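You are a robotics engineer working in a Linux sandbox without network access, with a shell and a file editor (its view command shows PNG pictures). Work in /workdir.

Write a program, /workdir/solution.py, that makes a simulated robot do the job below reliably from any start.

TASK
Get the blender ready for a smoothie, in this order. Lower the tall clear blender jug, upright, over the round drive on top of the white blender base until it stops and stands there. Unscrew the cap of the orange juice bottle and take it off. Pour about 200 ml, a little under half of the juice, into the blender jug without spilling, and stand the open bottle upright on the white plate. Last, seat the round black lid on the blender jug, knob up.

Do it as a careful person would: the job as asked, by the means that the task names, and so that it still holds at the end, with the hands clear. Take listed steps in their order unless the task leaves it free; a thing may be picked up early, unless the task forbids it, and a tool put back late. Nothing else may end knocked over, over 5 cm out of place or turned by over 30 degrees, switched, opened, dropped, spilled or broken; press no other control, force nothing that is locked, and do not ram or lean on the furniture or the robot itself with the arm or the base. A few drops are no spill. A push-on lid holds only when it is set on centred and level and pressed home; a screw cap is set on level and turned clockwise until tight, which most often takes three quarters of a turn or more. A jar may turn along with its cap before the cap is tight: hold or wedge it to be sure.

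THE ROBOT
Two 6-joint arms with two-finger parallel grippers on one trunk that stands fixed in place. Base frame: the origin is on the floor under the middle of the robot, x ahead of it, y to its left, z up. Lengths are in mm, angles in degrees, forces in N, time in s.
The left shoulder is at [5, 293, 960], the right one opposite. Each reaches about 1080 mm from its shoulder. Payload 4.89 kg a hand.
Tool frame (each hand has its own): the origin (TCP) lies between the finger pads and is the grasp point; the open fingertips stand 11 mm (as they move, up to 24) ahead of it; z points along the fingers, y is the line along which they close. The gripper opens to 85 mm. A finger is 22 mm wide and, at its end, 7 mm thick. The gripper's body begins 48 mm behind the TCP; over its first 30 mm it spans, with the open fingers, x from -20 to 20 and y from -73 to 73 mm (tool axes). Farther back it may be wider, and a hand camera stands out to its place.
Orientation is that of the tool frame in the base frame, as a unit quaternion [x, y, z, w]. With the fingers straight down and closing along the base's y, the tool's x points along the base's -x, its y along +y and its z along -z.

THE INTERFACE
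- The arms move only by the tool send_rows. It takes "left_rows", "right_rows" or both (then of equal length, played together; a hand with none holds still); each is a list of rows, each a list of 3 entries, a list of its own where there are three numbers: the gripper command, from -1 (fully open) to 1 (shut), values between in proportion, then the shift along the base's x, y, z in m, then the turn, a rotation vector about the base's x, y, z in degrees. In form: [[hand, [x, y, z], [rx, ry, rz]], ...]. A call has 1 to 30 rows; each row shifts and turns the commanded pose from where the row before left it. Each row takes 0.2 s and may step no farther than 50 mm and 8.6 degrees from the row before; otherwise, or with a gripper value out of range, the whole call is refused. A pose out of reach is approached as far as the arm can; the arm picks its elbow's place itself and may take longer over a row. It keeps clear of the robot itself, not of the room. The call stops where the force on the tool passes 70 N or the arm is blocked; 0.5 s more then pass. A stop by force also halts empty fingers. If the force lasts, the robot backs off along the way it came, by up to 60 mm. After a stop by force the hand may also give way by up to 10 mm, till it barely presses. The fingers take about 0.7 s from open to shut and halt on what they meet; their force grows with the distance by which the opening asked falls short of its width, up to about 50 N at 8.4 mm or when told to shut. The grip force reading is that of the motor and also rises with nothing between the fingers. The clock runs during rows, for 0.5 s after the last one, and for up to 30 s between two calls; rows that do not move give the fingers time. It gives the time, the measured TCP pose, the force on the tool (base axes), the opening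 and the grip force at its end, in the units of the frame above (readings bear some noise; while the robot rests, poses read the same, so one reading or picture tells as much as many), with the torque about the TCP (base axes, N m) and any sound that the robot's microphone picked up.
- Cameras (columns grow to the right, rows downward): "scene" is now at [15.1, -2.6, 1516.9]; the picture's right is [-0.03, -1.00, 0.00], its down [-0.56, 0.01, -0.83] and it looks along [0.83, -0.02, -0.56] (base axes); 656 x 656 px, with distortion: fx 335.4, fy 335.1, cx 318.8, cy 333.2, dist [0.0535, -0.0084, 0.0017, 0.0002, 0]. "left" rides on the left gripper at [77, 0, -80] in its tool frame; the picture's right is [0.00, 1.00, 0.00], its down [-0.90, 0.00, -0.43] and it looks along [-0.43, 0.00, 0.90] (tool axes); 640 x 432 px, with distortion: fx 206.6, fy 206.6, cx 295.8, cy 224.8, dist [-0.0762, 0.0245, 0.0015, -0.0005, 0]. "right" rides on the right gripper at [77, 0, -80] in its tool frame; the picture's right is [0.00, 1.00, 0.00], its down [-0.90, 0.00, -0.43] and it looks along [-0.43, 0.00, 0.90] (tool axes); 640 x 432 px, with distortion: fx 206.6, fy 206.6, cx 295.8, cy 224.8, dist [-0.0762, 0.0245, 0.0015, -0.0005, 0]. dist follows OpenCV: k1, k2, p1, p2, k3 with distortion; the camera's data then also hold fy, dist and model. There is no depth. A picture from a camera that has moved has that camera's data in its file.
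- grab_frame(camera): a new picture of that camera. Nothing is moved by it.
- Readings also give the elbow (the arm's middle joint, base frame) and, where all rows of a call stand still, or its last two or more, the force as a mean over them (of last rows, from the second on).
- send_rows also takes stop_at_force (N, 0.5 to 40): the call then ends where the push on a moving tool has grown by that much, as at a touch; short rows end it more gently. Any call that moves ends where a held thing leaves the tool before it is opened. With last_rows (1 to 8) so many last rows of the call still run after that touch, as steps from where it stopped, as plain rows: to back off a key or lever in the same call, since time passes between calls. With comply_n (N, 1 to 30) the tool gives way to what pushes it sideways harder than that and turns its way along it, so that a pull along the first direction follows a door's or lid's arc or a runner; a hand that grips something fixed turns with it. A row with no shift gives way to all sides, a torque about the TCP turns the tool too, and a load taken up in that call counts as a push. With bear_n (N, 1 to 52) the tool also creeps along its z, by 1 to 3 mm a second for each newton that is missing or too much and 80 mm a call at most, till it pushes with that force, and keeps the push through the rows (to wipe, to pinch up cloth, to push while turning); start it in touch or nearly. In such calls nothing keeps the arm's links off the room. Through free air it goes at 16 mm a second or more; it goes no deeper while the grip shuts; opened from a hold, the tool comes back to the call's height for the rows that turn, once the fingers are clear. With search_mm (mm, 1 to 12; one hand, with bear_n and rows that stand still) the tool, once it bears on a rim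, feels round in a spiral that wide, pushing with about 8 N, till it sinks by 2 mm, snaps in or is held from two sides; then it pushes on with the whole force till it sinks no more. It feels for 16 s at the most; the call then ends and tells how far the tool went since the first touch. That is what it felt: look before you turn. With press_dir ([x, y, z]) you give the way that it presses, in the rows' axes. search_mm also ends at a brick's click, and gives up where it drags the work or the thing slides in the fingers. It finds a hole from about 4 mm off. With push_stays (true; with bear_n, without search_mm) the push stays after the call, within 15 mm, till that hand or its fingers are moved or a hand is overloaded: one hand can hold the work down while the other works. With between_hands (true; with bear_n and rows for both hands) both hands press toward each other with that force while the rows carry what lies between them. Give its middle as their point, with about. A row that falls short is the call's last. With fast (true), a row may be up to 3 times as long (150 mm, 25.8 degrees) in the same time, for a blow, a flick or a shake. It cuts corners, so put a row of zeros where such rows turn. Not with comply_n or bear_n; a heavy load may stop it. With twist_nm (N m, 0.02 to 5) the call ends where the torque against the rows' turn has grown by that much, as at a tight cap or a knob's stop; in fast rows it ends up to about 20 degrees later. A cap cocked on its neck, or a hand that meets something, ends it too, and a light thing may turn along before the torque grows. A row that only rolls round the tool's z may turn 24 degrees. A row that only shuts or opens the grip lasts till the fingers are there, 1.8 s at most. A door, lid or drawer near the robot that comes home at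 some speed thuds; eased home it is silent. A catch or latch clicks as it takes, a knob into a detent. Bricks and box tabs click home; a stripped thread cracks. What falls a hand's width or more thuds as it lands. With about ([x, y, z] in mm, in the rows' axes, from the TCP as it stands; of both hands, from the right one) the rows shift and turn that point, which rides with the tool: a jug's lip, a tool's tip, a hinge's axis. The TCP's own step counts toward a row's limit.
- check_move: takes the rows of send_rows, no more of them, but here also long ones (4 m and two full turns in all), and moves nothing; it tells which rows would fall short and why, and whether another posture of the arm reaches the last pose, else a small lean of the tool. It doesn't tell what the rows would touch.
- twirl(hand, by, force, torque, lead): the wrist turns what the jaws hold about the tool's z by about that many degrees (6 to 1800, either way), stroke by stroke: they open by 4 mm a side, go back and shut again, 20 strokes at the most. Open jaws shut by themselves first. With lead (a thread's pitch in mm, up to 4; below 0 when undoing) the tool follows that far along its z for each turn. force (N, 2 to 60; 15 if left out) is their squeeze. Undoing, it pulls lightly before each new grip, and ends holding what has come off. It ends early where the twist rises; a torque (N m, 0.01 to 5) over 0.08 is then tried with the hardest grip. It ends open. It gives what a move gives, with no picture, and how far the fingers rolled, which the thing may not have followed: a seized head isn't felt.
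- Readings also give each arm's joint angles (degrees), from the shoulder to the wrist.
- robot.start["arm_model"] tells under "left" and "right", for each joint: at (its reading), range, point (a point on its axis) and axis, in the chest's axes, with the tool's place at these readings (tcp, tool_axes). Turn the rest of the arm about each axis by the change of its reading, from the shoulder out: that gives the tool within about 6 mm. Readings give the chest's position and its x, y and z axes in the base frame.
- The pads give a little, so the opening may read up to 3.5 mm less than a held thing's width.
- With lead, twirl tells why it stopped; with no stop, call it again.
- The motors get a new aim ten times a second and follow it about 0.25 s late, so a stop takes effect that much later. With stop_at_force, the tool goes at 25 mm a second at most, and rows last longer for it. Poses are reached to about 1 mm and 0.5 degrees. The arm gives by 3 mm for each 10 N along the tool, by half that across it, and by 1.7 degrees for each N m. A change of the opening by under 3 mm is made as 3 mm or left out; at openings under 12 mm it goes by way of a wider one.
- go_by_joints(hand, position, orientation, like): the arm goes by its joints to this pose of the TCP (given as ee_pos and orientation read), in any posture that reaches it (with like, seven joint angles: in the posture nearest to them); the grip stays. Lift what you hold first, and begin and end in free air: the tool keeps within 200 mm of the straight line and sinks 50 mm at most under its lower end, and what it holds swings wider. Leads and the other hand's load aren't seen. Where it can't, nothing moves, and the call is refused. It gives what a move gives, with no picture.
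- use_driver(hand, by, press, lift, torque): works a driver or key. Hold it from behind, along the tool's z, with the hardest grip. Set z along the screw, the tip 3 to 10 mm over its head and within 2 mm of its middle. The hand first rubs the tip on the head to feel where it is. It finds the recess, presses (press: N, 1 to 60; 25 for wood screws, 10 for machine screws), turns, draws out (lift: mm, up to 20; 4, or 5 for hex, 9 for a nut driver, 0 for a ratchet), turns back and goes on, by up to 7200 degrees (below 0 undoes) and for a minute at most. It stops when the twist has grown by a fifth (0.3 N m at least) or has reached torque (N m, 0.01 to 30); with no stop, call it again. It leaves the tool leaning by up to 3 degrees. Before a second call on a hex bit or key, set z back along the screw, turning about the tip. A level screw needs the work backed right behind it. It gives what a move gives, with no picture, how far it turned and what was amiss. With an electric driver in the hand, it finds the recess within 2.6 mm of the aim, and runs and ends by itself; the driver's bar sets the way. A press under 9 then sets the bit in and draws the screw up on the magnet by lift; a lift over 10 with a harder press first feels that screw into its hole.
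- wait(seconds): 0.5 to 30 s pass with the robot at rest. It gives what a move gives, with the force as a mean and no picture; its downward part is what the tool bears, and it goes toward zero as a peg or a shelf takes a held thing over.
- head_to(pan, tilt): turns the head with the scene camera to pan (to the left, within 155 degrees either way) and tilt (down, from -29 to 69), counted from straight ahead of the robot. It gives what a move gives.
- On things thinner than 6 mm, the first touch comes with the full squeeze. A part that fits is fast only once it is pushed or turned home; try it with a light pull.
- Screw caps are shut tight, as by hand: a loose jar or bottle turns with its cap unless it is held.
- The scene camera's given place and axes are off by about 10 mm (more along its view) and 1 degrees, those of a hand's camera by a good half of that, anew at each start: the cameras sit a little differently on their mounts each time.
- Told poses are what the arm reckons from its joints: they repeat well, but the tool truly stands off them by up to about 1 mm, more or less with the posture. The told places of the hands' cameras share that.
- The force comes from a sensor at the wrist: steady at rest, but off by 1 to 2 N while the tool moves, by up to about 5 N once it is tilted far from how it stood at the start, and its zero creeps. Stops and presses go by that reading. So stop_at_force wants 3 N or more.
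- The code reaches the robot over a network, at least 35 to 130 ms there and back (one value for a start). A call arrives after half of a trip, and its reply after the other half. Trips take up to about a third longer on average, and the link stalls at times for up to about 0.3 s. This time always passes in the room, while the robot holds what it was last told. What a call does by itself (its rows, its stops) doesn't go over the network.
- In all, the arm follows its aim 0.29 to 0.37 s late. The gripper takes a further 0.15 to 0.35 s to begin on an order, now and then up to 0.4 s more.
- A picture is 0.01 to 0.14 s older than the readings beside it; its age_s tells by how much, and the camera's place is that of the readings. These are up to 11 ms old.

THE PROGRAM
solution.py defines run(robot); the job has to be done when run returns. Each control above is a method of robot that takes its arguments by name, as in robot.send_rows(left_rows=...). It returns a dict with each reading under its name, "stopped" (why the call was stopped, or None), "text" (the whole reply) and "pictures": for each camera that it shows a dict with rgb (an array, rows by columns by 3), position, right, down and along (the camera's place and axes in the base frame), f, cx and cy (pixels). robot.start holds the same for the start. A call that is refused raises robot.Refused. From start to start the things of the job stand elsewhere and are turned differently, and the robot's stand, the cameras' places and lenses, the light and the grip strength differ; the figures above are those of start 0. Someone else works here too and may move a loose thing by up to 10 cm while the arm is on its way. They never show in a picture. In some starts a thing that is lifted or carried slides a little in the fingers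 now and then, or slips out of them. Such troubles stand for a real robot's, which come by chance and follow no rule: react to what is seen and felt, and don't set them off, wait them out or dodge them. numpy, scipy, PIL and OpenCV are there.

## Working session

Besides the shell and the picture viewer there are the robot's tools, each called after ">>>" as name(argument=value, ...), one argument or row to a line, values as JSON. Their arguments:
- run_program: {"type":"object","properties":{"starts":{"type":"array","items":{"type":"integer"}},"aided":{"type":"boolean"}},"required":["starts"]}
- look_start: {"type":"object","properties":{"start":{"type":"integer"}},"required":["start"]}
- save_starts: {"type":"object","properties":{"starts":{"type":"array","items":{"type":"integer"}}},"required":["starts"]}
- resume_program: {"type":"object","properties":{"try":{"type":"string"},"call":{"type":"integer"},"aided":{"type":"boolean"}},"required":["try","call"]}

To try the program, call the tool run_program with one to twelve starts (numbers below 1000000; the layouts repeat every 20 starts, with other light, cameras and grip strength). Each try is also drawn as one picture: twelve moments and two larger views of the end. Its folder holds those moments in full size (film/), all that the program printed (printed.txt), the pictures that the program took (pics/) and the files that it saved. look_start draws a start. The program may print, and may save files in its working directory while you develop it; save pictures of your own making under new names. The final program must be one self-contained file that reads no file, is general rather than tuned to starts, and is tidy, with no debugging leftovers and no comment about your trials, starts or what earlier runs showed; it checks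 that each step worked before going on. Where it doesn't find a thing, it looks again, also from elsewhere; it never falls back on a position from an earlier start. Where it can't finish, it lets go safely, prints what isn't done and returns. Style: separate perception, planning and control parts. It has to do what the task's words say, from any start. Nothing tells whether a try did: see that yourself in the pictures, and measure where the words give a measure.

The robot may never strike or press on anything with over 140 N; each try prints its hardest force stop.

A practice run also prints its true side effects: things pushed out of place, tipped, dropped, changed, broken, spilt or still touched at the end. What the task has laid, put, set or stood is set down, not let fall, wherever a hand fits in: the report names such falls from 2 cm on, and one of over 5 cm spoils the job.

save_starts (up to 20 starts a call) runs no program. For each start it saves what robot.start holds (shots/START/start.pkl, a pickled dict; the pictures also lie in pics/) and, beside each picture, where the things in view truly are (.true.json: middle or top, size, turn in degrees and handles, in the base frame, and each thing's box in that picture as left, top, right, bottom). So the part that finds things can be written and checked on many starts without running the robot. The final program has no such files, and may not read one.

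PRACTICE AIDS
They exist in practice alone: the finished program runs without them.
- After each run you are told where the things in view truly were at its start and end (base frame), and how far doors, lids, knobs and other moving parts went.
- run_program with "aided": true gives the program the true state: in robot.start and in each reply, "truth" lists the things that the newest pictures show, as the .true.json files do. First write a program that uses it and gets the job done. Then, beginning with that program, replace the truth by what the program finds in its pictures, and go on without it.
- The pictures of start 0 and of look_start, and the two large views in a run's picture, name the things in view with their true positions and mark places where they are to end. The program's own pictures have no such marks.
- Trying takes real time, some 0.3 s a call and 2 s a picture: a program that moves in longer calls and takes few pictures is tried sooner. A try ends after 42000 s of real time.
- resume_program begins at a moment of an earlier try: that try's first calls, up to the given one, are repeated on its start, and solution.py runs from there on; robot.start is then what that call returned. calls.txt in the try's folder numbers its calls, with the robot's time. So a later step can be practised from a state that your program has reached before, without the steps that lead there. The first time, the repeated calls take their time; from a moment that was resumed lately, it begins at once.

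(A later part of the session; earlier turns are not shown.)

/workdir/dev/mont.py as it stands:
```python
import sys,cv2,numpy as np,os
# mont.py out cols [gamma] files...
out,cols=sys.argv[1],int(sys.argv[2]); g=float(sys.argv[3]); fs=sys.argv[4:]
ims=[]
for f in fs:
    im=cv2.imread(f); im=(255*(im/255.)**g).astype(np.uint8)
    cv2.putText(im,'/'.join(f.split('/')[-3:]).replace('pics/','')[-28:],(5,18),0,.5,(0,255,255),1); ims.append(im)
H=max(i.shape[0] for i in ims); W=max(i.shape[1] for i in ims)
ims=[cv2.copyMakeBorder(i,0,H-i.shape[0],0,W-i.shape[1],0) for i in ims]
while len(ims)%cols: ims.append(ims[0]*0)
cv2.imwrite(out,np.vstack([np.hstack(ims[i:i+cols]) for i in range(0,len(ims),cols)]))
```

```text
truly, at the end (base frame, mm): blender jug middle [561.0, 215.0, 1033.0], turned 174.0 degrees; blender middle [734.0, -52.0, 1005.0], turned -93.0 degrees; orange juice bottle middle [524.0, -12.0, 1029.0], turned -167.0 degrees; side plate middle [563.0, -368.0, 940.0], turned -73.0 degrees; blender lid middle [567.0, 414.0, 949.0], turned 174.0 degrees; lid middle [524.0, -12.0, 1123.0], turned -167.0 degrees; blender drive middle [734.0, -52.0, 1076.0], turned to 0.0 degrees (shut 0.0, open 180.0); blender speed dial middle [641.0, -47.0, 1015.0], turned to 0.0 degrees (shut 0.0, open 120.0); bread bin lid middle [785.0, -370.0, 1046.0], turned to -0.0 degrees (shut 0.0, open 78.0); sandwich press switch middle [669.0, 260.0, 958.0], turned to -7.0 degrees (shut -7.0, open 7.0); sandwich press plate middle [783.0, 370.0, 1023.0], turned to -0.0 degrees (shut 0.0, open 100.0); cereal beaker middle [560.0, 570.0, 985.0], turned 90.0 degrees; bread bin middle [851.0, -370.0, 1022.0], turned -90.0 degrees; blender cord middle [975.0, -108.0, 950.0]; air fryer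 timer dial middle [618.0, 725.0, 1160.0], turned to 0.0 degrees (shut 0.0, open 270.0)
truly, parts that move: blender speed dial turns from 0 (shut) to 120 (open) degrees: 0 at the start, 0 to 0 on the way, 0 at the end; blender drive turns from 0 (shut) to 180 (open) degrees: 0 at the start, 0 to 0 on the way, 0 at the end; sandwich press switch turns from -7 (shut) to 7 (open) degrees: -7 at the start, -7 to -7 on the way, -7 at the end; sandwich press plate turns from 0 (shut) to 100 (open) degrees: -0 at the start, -0 to -0 on the way, -0 at the end; air fryer timer dial turns from 0 (shut) to 270 (open) degrees: 0 at the start, 0 to 0 on the way, 0 at the end; bread bin lid turns from 0 (shut) to 78 (open) degrees: -0 at the start, -0 to -0 on the way, -0 at the end
front 480.0
move left 2.1 [590.5, 220.2, 1350.1] q [10, -9, 0, 89, 124, 97, 7] F [0.3, -3.4, 0.8] [0.36, 0.04, 0.34] gap 85.1 0.1 None {}
grip left 4.2 [590.0, 219.8, 1349.8] q [10, -9, 0, 89, 124, 97, 7] F [-0.2, -3.4, 0.5] [0.34, -0.03, 0.34] gap 41.9 0.0 None {}
grip left 6.1 [590.0, 219.8, 1349.8] q [10, -9, 0, 89, 124, 97, 7] F [-0.2, -3.6, 0.3] [0.37, -0.06, 0.36] gap 0.0 36.2 None {}
move left 8.2 [529.7, 330.0, 1230.0] q [-6, -6, 0, 84, 83, 89, -6] F [0.3, -0.3, 0.2] [0.05, 0.05, 0.01] gap 85.1 0.0 None {}
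move left 10.7 [590.2, 299.8, 1230.3] q [-12, -4, 0, 86, 91, 66, -71] F [1.4, -1.9, 0.8] [0.26, 0.17, 0.05] gap 85.1 0.0 None {}
move left 13.1 [540.0, 100.0, 1250.1] q [22, 6, 0, 71, 86, 94, 22] F [-0.1, 0.0, 0.2] [0.01, 0.01, 0.0] gap 85.1 0.0 None {}
move left 15.6 [560.2, 149.5, 1250.0] q [23, 10, 0, 66, 78, 110, 83] F [-1.8, -0.3, 0.0] [0.08, -0.23, -0.12] gap 85.1 0.1 None {}
move left 18.7 [649.8, 30.4, 1250.1] q [24, 14, 0, 71, 114, 95, 8] F [0.5, -2.0, 0.9] [0.26, 0.1, 0.14] gap 85.1 0.1 None {}
move left 21.2 [500.2, 330.6, 1329.7] q [-6, -6, 0, 68, 68, 89, -6] F [0.0, -0.4, -0.1] [0.08, -0.01, 0.01] gap 85.1 0.0 None {}
move right 23.3 [609.8, -220.4, 1350.2] q [10, -7, 0, 86, 124, 96, 7] F [0.0, 2.9, 1.8] [-0.3, 0.21, -0.33] gap 85.1 0.0 None {}
grip right 25.2 [610.1, -220.5, 1350.0] q [10, -7, 0, 86, 124, 97, 7] F [0.1, 2.3, 1.6] [-0.25, 0.2, -0.27] gap 41.9 0.1 None {}
grip right 27.1 [610.1, -220.5, 1350.0] q [10, -7, 0, 86, 124, 97, 7] F [0.0, 2.1, 1.4] [-0.23, 0.19, -0.26] gap 0.0 40.5 None {}
move right 29.0 [509.9, -259.6, 1230.3] q [4, -6, 0, 85, 84, 90, 3] F [0.6, 0.6, 0.6] [-0.08, 0.12, -0.01] gap 85.1 0.0 None {}
move right 31.3 [560.5, -200.7, 1249.4] q [3, -4, 0, 84, 93, 76, -46] F [-0.7, 0.2, 0.4] [-0.02, -0.11, -0.03] gap 85.1 0.0 None {}
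move right 33.5 [540.5, -99.6, 1250.3] q [22, 6, 0, 70, 86, 94, 22] F [0.6, 0.3, 0.6] [-0.03, 0.09, -0.01] gap 85.1 0.0 None {}
move right 36.2 [570.2, -200.2, 1249.8] q [18, 7, 0, 70, 82, 110, 77] F [0.8, 1.6, 0.6] [-0.22, 0.18, -0.08] gap 85.1 0.0 None {}
move right 39.3 [650.3, -100.3, 1250.5] q [16, 6, 0, 83, 124, 88, -3] F [-0.5, 1.5, 1.1] [-0.2, 0.02, -0.15] gap 85.1 0.1 None {}

start 6: the program ran to its end; ended at 38 s after 35 calls; force stops 0; side effects: none; picture: runs/008_start6/film.png
truly, at the start (base frame, mm): blender jug middle [545.0, 68.0, 1033.0], turned -85.0 degrees; blender middle [770.0, -20.0, 1005.0], turned -90.0 degrees; orange juice bottle middle [531.0, -121.0, 1029.0], turned 144.0 degrees; side plate middle [565.0, -318.0, 940.0], turned 94.0 degrees; blender lid middle [545.0, 372.0, 949.0], turned 131.0 degrees; lid middle [531.0, -121.0, 1123.0], turned 143.0 degrees
truly, at the end (base frame, mm): blender jug middle [545.0, 68.0, 1033.0], turned -85.0 degrees; blender middle [770.0, -20.0, 1005.0], turned -90.0 degrees; orange juice bottle middle [531.0, -121.0, 1029.0], turned 144.0 degrees; side plate middle [565.0, -318.0, 940.0], turned 94.0 degrees; blender lid middle [545.0, 372.0, 949.0], turned 131.0 degrees; lid middle [531.0, -121.0, 1123.0], turned 143.0 degrees; blender drive middle [770.0, -20.0, 1076.0], turned to 0.0 degrees (shut 0.0, open 180.0); blender speed dial middle [677.0, -20.0, 1015.0], turned to 0.0 degrees (shut 0.0, open 120.0); bread bin lid middle [785.0, -370.0, 1046.0], turned to -0.0 degrees (shut 0.0, open 78.0); sandwich press switch middle [669.0, 260.0, 958.0], turned to -7.0 degrees (shut -7.0, open 7.0); sandwich press plate middle [783.0, 370.0, 1023.0], turned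 to -0.0 degrees (shut 0.0, open 100.0); cereal beaker middle [560.0, 570.0, 985.0], turned 90.0 degrees; bread bin middle [851.0, -370.0, 1022.0], turned -90.0 degrees; air fryer timer dial middle [618.0, 725.0, 1160.0], turned to 0.0 degrees (shut 0.0, open 270.0)
truly, parts that move: sandwich press switch turns from -7 (shut) to 7 (open) degrees: -7 at the start, -7 to -7 on the way, -7 at the end; blender drive turns from 0 (shut) to 180 (open) degrees: 0 at the start, 0 to 0 on the way, 0 at the end; sandwich press plate turns from 0 (shut) to 100 (open) degrees: -0 at the start, -0 to -0 on the way, -0 at the end; blender speed dial turns from 0 (shut) to 120 (open) degrees: 0 at the start, 0 to 0 on the way, 0 at the end; air fryer timer dial turns from 0 (shut) to 270 (open) degrees: 0 at the start, 0 to 0 on the way, 0 at the end; bread bin lid turns from 0 (shut) to 78 (open) degrees: -0 at the start, -0 to -0 on the way, -0 at the end
front 482.0
move left 1.9 [591.2, 220.4, 1351.0] q [10, -9, 0, 88, 124, 97, 7] F [2.1, 1.4, -0.3] [-0.16, 0.06, -0.16] gap 85.3 0.0 None {}
grip left 3.7 [591.6, 220.4, 1350.5] q [10, -9, 0, 88, 124, 97, 7] F [2.0, 1.6, -0.5] [-0.17, 0.04, -0.17] gap 41.5 0.1 None {}
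grip left 5.5 [591.6, 220.4, 1350.5] q [10, -9, 0, 88, 124, 97, 7] F [1.9, 1.5, -0.6] [-0.16, 0.02, -0.16] gap 0.0 43.9 None {}
move left 7.5 [532.0, 330.1, 1230.1] q [-6, -6, 0, 84, 83, 89, -6] F [0.1, -1.1, -0.2] [0.16, -0.01, 0.0] gap 84.7 0.1 None {}
move left 9.9 [592.2, 299.3, 1229.8] q [-12, -3, 0, 86, 91, 66, -70] F [-1.1, 1.5, 1.2] [-0.11, -0.17, -0.03] gap 84.7 0.2 None {}
move left 12.2 [541.7, 99.4, 1250.3] q [22, 6, 0, 70, 86, 94, 22] F [0.4, 0.0, -0.3] [0.01, 0.05, -0.01] gap 84.7 0.2 None {}
move left 14.6 [561.6, 150.3, 1249.3] q [23, 10, 0, 66, 79, 110, 82] F [1.7, -0.4, -0.8] [0.05, 0.18, 0.1] gap 84.7 0.2 None {}
move left 17.4 [651.9, 30.7, 1251.0] q [24, 14, 0, 70, 114, 95, 8] F [0.8, 1.3, -0.1] [-0.14, 0.03, -0.13] gap 84.7 0.0 None {}
move left 19.9 [501.7, 329.8, 1329.7] q [-6, -5, 0, 68, 68, 89, -6] F [-0.7, -0.5, -0.3] [0.09, -0.14, 0.0] gap 84.7 0.0 None {}
move right 22.1 [611.5, -220.0, 1350.6] q [9, -6, 0, 86, 124, 96, 7] F [-2.9, 0.6, -0.4] [-0.08, -0.36, -0.07] gap 85.3 0.0 None {}
grip right 23.9 [611.8, -220.0, 1350.3] q [10, -7, 0, 86, 124, 97, 7] F [-2.6, 1.1, -0.7] [-0.12, -0.36, -0.13] gap 42.3 0.0 None {}
grip right 25.7 [611.8, -219.9, 1350.3] q [10, -7, 0, 86, 124, 97, 7] F [-2.6, 0.9, -0.7] [-0.11, -0.37, -0.12] gap 0.0 49.4 None {}
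move right 27.5 [511.9, -259.8, 1230.5] q [4, -6, 0, 84, 83, 90, 4] F [-0.6, -0.3, 0.3] [0.05, -0.09, 0.01] gap 85.3 0.1 None {}
move right 29.8 [562.4, -200.1, 1249.5] q [3, -4, 0, 84, 94, 75, -46] F [0.0, 1.2, 1.0] [-0.19, 0.02, -0.05] gap 85.3 0.0 None {}
move right 32.0 [541.8, -100.0, 1250.5] q [22, 6, 0, 70, 86, 94, 22] F [-0.6, 0.0, -0.3] [0.01, -0.11, -0.01] gap 85.3 0.0 None {}
move right 34.4 [572.2, -200.7, 1249.8] q [18, 8, 0, 70, 81, 110, 77] F [-1.4, -0.7, -1.2] [0.04, -0.23, 0.07] gap 85.3 0.0 None {}
move right 37.4 [652.4, -99.1, 1249.6] q [16, 6, 0, 83, 124, 88, -3] F [-1.3, 0.7, 0.1] [-0.08, -0.17, -0.11] gap 85.3 0.0 None {}

start 7: the program ran to its end; ended at 39 s after 35 calls; force stops 0; side effects: none; picture: runs/008_start7/film.png
truly, at the start (base frame, mm): blender jug middle [494.0, 86.0, 1033.0], turned -80.0 degrees; blender middle [826.0, 50.0, 1005.0], turned -80.0 degrees; orange juice bottle middle [456.0, -249.0, 1029.0], turned 95.0 degrees; side plate middle [534.0, -479.0, 940.0], turned 15.0 degrees; blender lid middle [516.0, 347.0, 949.0], turned -74.0 degrees; lid middle [456.0, -249.0, 1123.0], turned 95.0 degrees
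truly, at the end (base frame, mm): blender jug middle [494.0, 86.0, 1033.0], turned -80.0 degrees; blender middle [826.0, 50.0, 1005.0], turned -80.0 degrees; orange juice bottle middle [456.0, -249.0, 1029.0], turned 95.0 degrees; side plate middle [534.0, -479.0, 940.0], turned 15.0 degrees; blender lid middle [516.0, 347.0, 949.0], turned -74.0 degrees; lid middle [456.0, -249.0, 1123.0], turned 95.0 degrees; blender speed dial middle [735.0, 33.0, 1015.0], turned to 0.0 degrees (shut 0.0, open 120.0); blender drive middle [826.0, 50.0, 1076.0], turned to 0.0 degrees (shut 0.0, open 180.0); bread bin lid middle [735.0, -420.0, 1046.0], turned to -0.0 degrees (shut 0.0, open 78.0); air fryer timer dial middle [568.0, 675.0, 1160.0], turned to 0.0 degrees (shut 0.0, open 270.0); cereal beaker middle [510.0, 520.0, 985.0], turned 90.0 degrees; sandwich press plate middle [733.0, 320.0, 1023.0], turned to -0.0 degrees (shut 0.0, open 100.0); sandwich press switch middle [619.0, 210.0, 958.0], turned to -7.0 degrees (shut -7.0, open 7.0)
truly, parts that move: sandwich press plate turns from 0 (shut) to 100 (open) degrees: -0 at the start, -0 to -0 on the way, -0 at the end; sandwich press switch turns from -7 (shut) to 7 (open) degrees: -7 at the start, -7 to -7 on the way, -7 at the end; blender drive turns from 0 (shut) to 180 (open) degrees: 0 at the start, 0 to 0 on the way, 0 at the end; blender speed dial turns from 0 (shut) to 120 (open) degrees: 0 at the start, 0 to 0 on the way, 0 at the end; air fryer timer dial turns from 0 (shut) to 270 (open) degrees: 0 at the start, 0 to 0 on the way, 0 at the end; air fryer temperature dial turns from 0 (shut) to 270 (open) degrees: 0 at the start, 0 to 0 on the way, 0 at the end; bread bin lid turns from 0 (shut) to 78 (open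) degrees: -0 at the start, -0 to -0 on the way, -0 at the end
front 438.0
move left 2.0 [547.8, 219.7, 1350.3] q [11, -14, 0, 92, 122, 98, 8] F [-1.9, 2.8, 0.0] [-0.26, -0.21, -0.27] gap 85.3 0.1 None {}
grip left 3.9 [547.9, 220.0, 1350.1] q [11, -14, 0, 92, 122, 98, 8] F [-1.7, 2.4, -0.1] [-0.2, -0.19, -0.23] gap 42.4 0.1 None {}
grip left 5.8 [547.9, 220.0, 1350.1] q [11, -14, 0, 92, 122, 98, 8] F [-1.4, 2.2, -0.1] [-0.2, -0.16, -0.21] gap 0.0 42.9 None {}
move left 7.6 [487.6, 330.0, 1230.2] q [-6, -12, 0, 89, 83, 90, -6] F [0.1, 0.3, 0.3] [-0.03, 0.02, 0.0] gap 85.3 0.0 None {}
move left 10.1 [548.0, 299.7, 1230.6] q [-14, -10, 0, 91, 89, 66, -72] F [-0.2, 1.0, -0.1] [-0.16, -0.08, -0.01] gap 85.3 0.0 None {}
move left 12.6 [498.4, 99.4, 1249.3] q [24, 1, 0, 76, 87, 94, 23] F [-0.1, 0.8, 0.5] [-0.11, 0.0, -0.02] gap 85.3 0.0 None {}
move left 15.1 [518.4, 149.9, 1250.1] q [25, 6, 0, 71, 78, 110, 84] F [-1.0, 0.3, 0.2] [-0.02, -0.1, -0.08] gap 85.3 0.0 None {}
move left 17.9 [608.3, 30.1, 1249.8] q [26, 9, 0, 76, 115, 95, 9] F [-0.5, 1.6, 0.3] [-0.19, -0.06, -0.09] gap 85.3 0.1 None {}
move left 20.5 [458.0, 329.7, 1330.4] q [-7, -11, 0, 73, 67, 89, -6] F [-0.1, 0.2, 0.3] [-0.03, 0.0, 0.0] gap 85.3 0.1 None {}
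move right 22.6 [568.4, -219.9, 1350.2] q [11, -12, 0, 91, 123, 98, 8] F [1.1, -0.6, -0.1] [0.0, 0.05, 0.03] gap 85.3 0.1 None {}
grip right 24.5 [568.3, -219.9, 1350.1] q [11, -12, 0, 91, 124, 98, 8] F [0.9, -0.7, -0.6] [0.02, -0.03, 0.04] gap 42.4 0.0 None {}
grip right 26.4 [568.3, -219.9, 1350.0] q [11, -12, 0, 91, 124, 98, 8] F [1.0, -0.4, -0.4] [-0.02, 0.01, 0.01] gap 0.0 39.4 None {}
move right 28.4 [468.3, -259.9, 1230.2] q [4, -12, 0, 89, 82, 90, 4] F [0.2, 0.0, 0.0] [0.0, 0.01, 0.0] gap 85.3 0.1 None {}
move right 30.8 [517.9, -199.5, 1250.2] q [3, -9, 0, 88, 93, 76, -45] F [0.3, 0.5, 0.1] [-0.1, 0.02, -0.03] gap 85.3 0.0 None {}
move right 33.2 [498.5, -100.0, 1249.6] q [24, 1, 0, 76, 86, 94, 23] F [-0.2, -0.5, -0.9] [0.06, -0.07, -0.01] gap 85.3 0.0 None {}
move right 35.7 [527.7, -200.1, 1250.5] q [19, 2, 0, 75, 82, 109, 78] F [-0.2, 0.8, 0.6] [-0.1, 0.0, -0.02] gap 85.3 0.0 None {}
move right 38.8 [608.6, -100.2, 1250.5] q [18, 1, 0, 88, 124, 89, -2] F [1.6, -0.7, 0.1] [0.04, 0.13, 0.07] gap 85.3 0.1 None {}

start 8: the program ran to its end; ended at 38 s after 35 calls; force stops 0; side effects: none; picture: runs/008_start8/film.png
truly, at the start (base frame, mm): blender jug middle [530.0, 95.0, 1033.0], turned 90.0 degrees; blender middle [720.0, -70.0, 1005.0], turned -90.0 degrees; orange juice bottle middle [511.0, -107.0, 1029.0], turned 176.0 degrees; side plate middle [501.0, -475.0, 940.0], turned 98.0 degrees; blender lid middle [505.0, 364.0, 949.0], turned -136.0 degrees; lid middle [511.0, -107.0, 1123.0], turned 176.0 degrees; blender speed dial middle [627.0, -70.0, 1015.0], turned to 0.0 degrees (shut 0.0, open 120.0)
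truly, at the end (base frame, mm): blender jug middle [530.0, 95.0, 1033.0], turned 90.0 degrees; blender middle [720.0, -70.0, 1005.0], turned -90.0 degrees; orange juice bottle middle [511.0, -107.0, 1029.0], turned 176.0 degrees; side plate middle [501.0, -475.0, 940.0], turned 98.0 degrees; blender lid middle [505.0, 364.0, 949.0], turned -136.0 degrees; lid middle [511.0, -107.0, 1123.0], turned 176.0 degrees; blender drive middle [720.0, -70.0, 1076.0], turned to 0.0 degrees (shut 0.0, open 180.0); blender speed dial middle [627.0, -70.0, 1015.0], turned to 0.0 degrees (shut 0.0, open 120.0); air fryer timer dial middle [568.0, 675.0, 1160.0], turned to 0.0 degrees (shut 0.0, open 270.0); bread bin lid middle [735.0, -420.0, 1046.0], turned to -0.0 degrees (shut 0.0, open 78.0); cereal beaker middle [510.0, 520.0, 985.0], turned 90.0 degrees; sandwich press switch middle [619.0, 210.0, 958.0], turned to -7.0 degrees (shut -7.0, open 7.0); sandwich press plate middle [733.0, 320.0, 1023.0], turned to -0.0 degrees (shut 0.0, open 100.0)
truly, parts that move: blender speed dial turns from 0 (shut) to 120 (open) degrees: 0 at the start, 0 to 0 on the way, 0 at the end; sandwich press plate turns from 0 (shut) to 100 (open) degrees: -0 at the start, -0 to -0 on the way, -0 at the end; blender drive turns from 0 (shut) to 180 (open) degrees: 0 at the start, 0 to 0 on the way, 0 at the end; air fryer timer dial turns from 0 (shut) to 270 (open) degrees: 0 at the start, 0 to 0 on the way, 0 at the end; sandwich press switch turns from -7 (shut) to 7 (open) degrees: -7 at the start, -7 to -7 on the way, -7 at the end; bread bin lid turns from 0 (shut) to 78 (open) degrees: -0 at the start, -0 to -0 on the way, -0 at the end
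front 404.0
move left 2.1 [513.2, 220.0, 1350.1] q [12, -18, 0, 96, 121, 99, 9] F [0.4, -1.1, -1.5] [0.07, -0.11, 0.11] gap 85.1 0.1 None {}
grip left 3.7 [513.1, 219.9, 1350.1] q [13, -18, 0, 96, 122, 99, 9] F [0.4, -1.0, -1.8] [0.07, -0.14, 0.1] gap 41.7 0.1 None {}
grip left 5.5 [513.1, 219.9, 1350.1] q [13, -18, 0, 96, 122, 99, 9] F [0.3, -0.9, -1.8] [0.07, -0.13, 0.09] gap 0.0 43.6 None {}
move left 7.5 [454.0, 329.7, 1230.7] q [-7, -16, 0, 92, 81, 89, -7] F [0.4, -0.6, 0.2] [0.1, 0.07, 0.02] gap 84.8 0.1 None {}
move left 10.0 [514.9, 300.7, 1229.3] q [-15, -14, 0, 95, 88, 66, -73] F [0.8, -0.3, -1.2] [-0.09, 0.06, -0.08] gap 84.8 0.1 None {}
move left 12.4 [463.2, 99.0, 1250.5] q [26, -2, 0, 80, 86, 95, 25] F [0.3, -0.9, -0.5] [0.12, 0.05, 0.03] gap 84.8 0.1 None {}
move left 14.8 [483.4, 150.6, 1249.7] q [26, 2, 0, 75, 78, 110, 86] F [-1.3, -1.2, -0.4] [0.19, -0.18, -0.01] gap 84.8 0.1 None {}
move left 17.7 [574.4, 29.5, 1249.4] q [28, 5, 0, 81, 116, 96, 11] F [0.5, -0.4, -1.1] [0.0, 0.01, 0.03] gap 84.8 0.1 None {}
move left 20.0 [424.3, 330.1, 1330.8] q [-8, -16, 0, 76, 66, 89, -8] F [0.1, -0.9, 0.0] [0.13, 0.04, 0.01] gap 84.8 0.0 None {}
move right 22.2 [534.1, -220.2, 1349.8] q [12, -16, 0, 94, 122, 98, 9] F [-1.7, -0.6, -1.5] [0.06, -0.31, 0.0] gap 85.1 0.0 None {}
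grip right 24.4 [533.9, -220.2, 1349.9] q [12, -16, 0, 94, 122, 98, 9] F [-1.9, -0.8, -1.8] [0.08, -0.38, 0.01] gap 42.3 0.1 None {}
grip right 26.1 [533.9, -220.2, 1349.9] q [12, -16, 0, 94, 122, 98, 9] F [-1.5, -0.7, -2.0] [0.07, -0.35, 0.0] gap 0.0 45.6 None {}
move right 28.2 [434.1, -259.5, 1230.1] q [4, -16, 0, 92, 81, 90, 4] F [0.7, 0.0, -0.8] [-0.02, 0.12, 0.0] gap 85.1 0.0 None {}
move right 30.4 [484.3, -200.5, 1249.9] q [4, -14, 0, 92, 92, 76, -45] F [-0.5, -0.5, -0.1] [0.05, -0.08, -0.01] gap 85.1 0.1 None {}
move right 32.5 [464.0, -99.3, 1249.6] q [26, -2, 0, 79, 86, 94, 25] F [-0.4, -0.3, -0.5] [0.04, -0.07, 0.0] gap 85.1 0.0 None {}
move right 35.0 [494.7, -200.2, 1250.1] q [21, -2, 0, 79, 81, 110, 80] F [0.8, 1.1, 0.1] [-0.14, 0.13, -0.09] gap 85.1 0.0 None {}
move right 37.9 [573.6, -99.6, 1250.4] q [19, -3, 0, 92, 124, 89, -1] F [-1.4, -0.8, -1.8] [0.13, -0.31, 0.02] gap 85.1 0.0 None {}

start 9: the program ran to its end; ended at 36 s after 35 calls; force stops 0; side effects: none; picture: runs/008_start9/film.png
truly, at the start (base frame, mm): blender jug middle [512.0, 49.0, 1033.0], turned 7.0 degrees; blender middle [720.0, -101.0, 1005.0], turned -96.0 degrees; orange juice bottle middle [460.0, -98.0, 1029.0], turned 6.0 degrees; side plate middle [541.0, -390.0, 940.0], turned -92.0 degrees; blender lid middle [501.0, 325.0, 949.0], turned -70.0 degrees; lid middle [460.0, -98.0, 1123.0], turned 6.0 degrees
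truly, at the end (base frame, mm): blender jug middle [512.0, 49.0, 1033.0], turned 7.0 degrees; blender middle [720.0, -101.0, 1005.0], turned -96.0 degrees; orange juice bottle middle [460.0, -98.0, 1029.0], turned 6.0 degrees; side plate middle [541.0, -390.0, 940.0], turned -92.0 degrees; blender lid middle [501.0, 325.0, 949.0], turned -70.0 degrees; lid middle [460.0, -98.0, 1123.0], turned 6.0 degrees; blender drive middle [720.0, -101.0, 1076.0], turned to 0.0 degrees (shut 0.0, open 180.0); blender speed dial middle [628.0, -91.0, 1015.0], turned to 0.0 degrees (shut 0.0, open 120.0); air fryer timer dial middle [568.0, 675.0, 1160.0], turned to 0.0 degrees (shut 0.0, open 270.0); bread bin lid middle [735.0, -420.0, 1046.0], turned to -0.0 degrees (shut 0.0, open 78.0); cereal beaker middle [510.0, 520.0, 985.0], turned 90.0 degrees; sandwich press plate middle [733.0, 320.0, 1023.0], turned to -0.0 degrees (shut 0.0, open 100.0); sandwich press switch middle [619.0, 210.0, 958.0], turned to -7.0 degrees (shut -7.0, open 7.0)
truly, parts that move: sandwich press plate turns from 0 (shut) to 100 (open) degrees: -0 at the start, -0 to -0 on the way, -0 at the end; sandwich press switch turns from -7 (shut) to 7 (open) degrees: -7 at the start, -7 to -7 on the way, -7 at the end; air fryer timer dial turns from 0 (shut) to 270 (open) degrees: 0 at the start, 0 to 0 on the way, 0 at the end; blender speed dial turns from 0 (shut) to 120 (open) degrees: 0 at the start, 0 to 0 on the way, 0 at the end; blender drive turns from 0 (shut) to 180 (open) degrees: 0 at the start, 0 to 0 on the way, 0 at the end; bread bin lid turns from 0 (shut) to 78 (open) degrees: -0 at the start, -0 to -0 on the way, -0 at the end
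front 420.0
move left 2.0 [529.2, 220.7, 1350.6] q [12, -16, 0, 94, 122, 98, 8] F [1.6, -1.4, 0.6] [0.14, 0.16, 0.12] gap 85.1 0.2 None {}
grip left 3.8 [529.0, 220.5, 1350.7] q [12, -16, 0, 94, 122, 98, 8] F [1.4, -1.9, 0.8] [0.19, 0.16, 0.17] gap 41.6 0.0 None {}
grip left 5.5 [529.0, 220.5, 1350.7] q [12, -16, 0, 94, 122, 98, 8] F [1.6, -1.4, 1.0] [0.13, 0.21, 0.11] gap 0.0 41.5 None {}
move left 7.3 [470.9, 329.6, 1230.3] q [-7, -14, 0, 91, 82, 89, -7] F [0.7, 0.2, 1.2] [-0.02, 0.08, -0.01] gap 85.1 0.0 None {}
move left 9.6 [530.6, 300.0, 1229.5] q [-14, -12, 0, 93, 89, 66, -72] F [0.1, -0.2, 0.6] [0.05, 0.01, 0.0] gap 85.1 0.0 None {}
move left 12.0 [479.1, 100.1, 1250.6] q [25, 0, 0, 78, 86, 94, 24] F [1.0, 0.3, -0.5] [-0.03, 0.13, 0.0] gap 85.1 0.1 None {}
move left 14.3 [500.8, 150.2, 1249.6] q [26, 4, 0, 73, 78, 110, 85] F [0.8, 0.2, 0.0] [-0.02, 0.08, 0.04] gap 85.1 0.1 None {}
move left 17.1 [589.4, 29.9, 1249.8] q [27, 7, 0, 79, 116, 96, 10] F [0.6, -0.2, 1.4] [0.05, 0.16, 0.02] gap 85.1 0.0 None {}
move left 19.4 [439.8, 330.0, 1329.4] q [-8, -14, 0, 75, 66, 89, -7] F [0.5, 0.5, 0.1] [-0.05, 0.04, 0.02] gap 85.1 0.0 None {}
move right 21.3 [548.9, -219.9, 1350.7] q [11, -14, 0, 92, 122, 98, 8] F [1.1, -1.0, -1.7] [0.08, -0.07, 0.04] gap 85.1 0.0 None {}
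grip right 23.1 [548.9, -219.9, 1350.1] q [11, -14, 0, 92, 123, 98, 8] F [1.4, -0.1, -2.2] [-0.01, -0.08, -0.04] gap 42.2 0.0 None {}
grip right 24.8 [548.9, -219.9, 1350.1] q [11, -14, 0, 92, 123, 98, 8] F [1.7, -0.1, -1.8] [0.0, -0.02, -0.04] gap 0.0 40.3 None {}
move right 26.6 [450.0, -259.6, 1231.0] q [4, -14, 0, 91, 82, 90, 4] F [0.6, 0.5, -0.3] [-0.06, 0.09, 0.0] gap 85.1 0.1 None {}
move right 28.7 [500.3, -200.0, 1249.1] q [4, -12, 0, 90, 92, 76, -45] F [0.6, -1.1, -1.3] [0.23, 0.03, 0.02] gap 85.1 0.0 None {}
move right 30.8 [480.1, -100.7, 1250.4] q [25, -1, 0, 78, 86, 94, 24] F [-0.1, -0.3, -1.0] [0.05, -0.05, 0.01] gap 85.1 0.0 None {}
move right 33.3 [509.4, -199.2, 1249.3] q [20, 0, 0, 78, 82, 109, 79] F [-0.1, 1.1, -0.6] [-0.19, 0.0, -0.02] gap 85.1 0.0 None {}
move right 36.2 [590.4, -100.0, 1250.4] q [18, -1, 0, 90, 124, 90, -2] F [1.4, -0.2, -2.2] [0.1, -0.01, 0.0] gap 85.1 0.0 None {}
```

```bash
cd /workdir && (cat dev/xlib.py; echo "X.say=lambda *a:None"; cat dev/e5.py) > solution.py && ls runs/008_start1 runs/008_start1/pics | head -50 && du -sh runs/008_start1 && df -h /workdir | tail -1 && python3 dev/mont.py view/m.png 3 0.7 runs/008_start1/pics/00[1-9]_left.png
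```

```text
runs/008_start1:
calls.txt
film
film.png
log.pkl
pics
printed.txt
solution.py

runs/008_start1/pics:
000_left.json
000_left.png
000_right.json
000_right.png
000_scene.json
000_scene.png
002_left.json
002_left.png
004_left.json
004_left.png
007_left.json
007_left.png
009_left.json
009_left.png
011_left.json
011_left.png
014_left.json
014_left.png
016_left.json
016_left.png
019_left.json
019_left.png
021_left.json
021_left.png
023_right.json
023_right.png
026_right.json
026_right.png
028_right.json
028_right.png
030_right.json
030_right.png
033_right.json
033_right.png
035_right.json
035_right.png
037_right.json
037_right.png
040_right.json
040_right.png
29M	runs/008_start1
/dev/vda        252G  1.8G   80G   3% /
```

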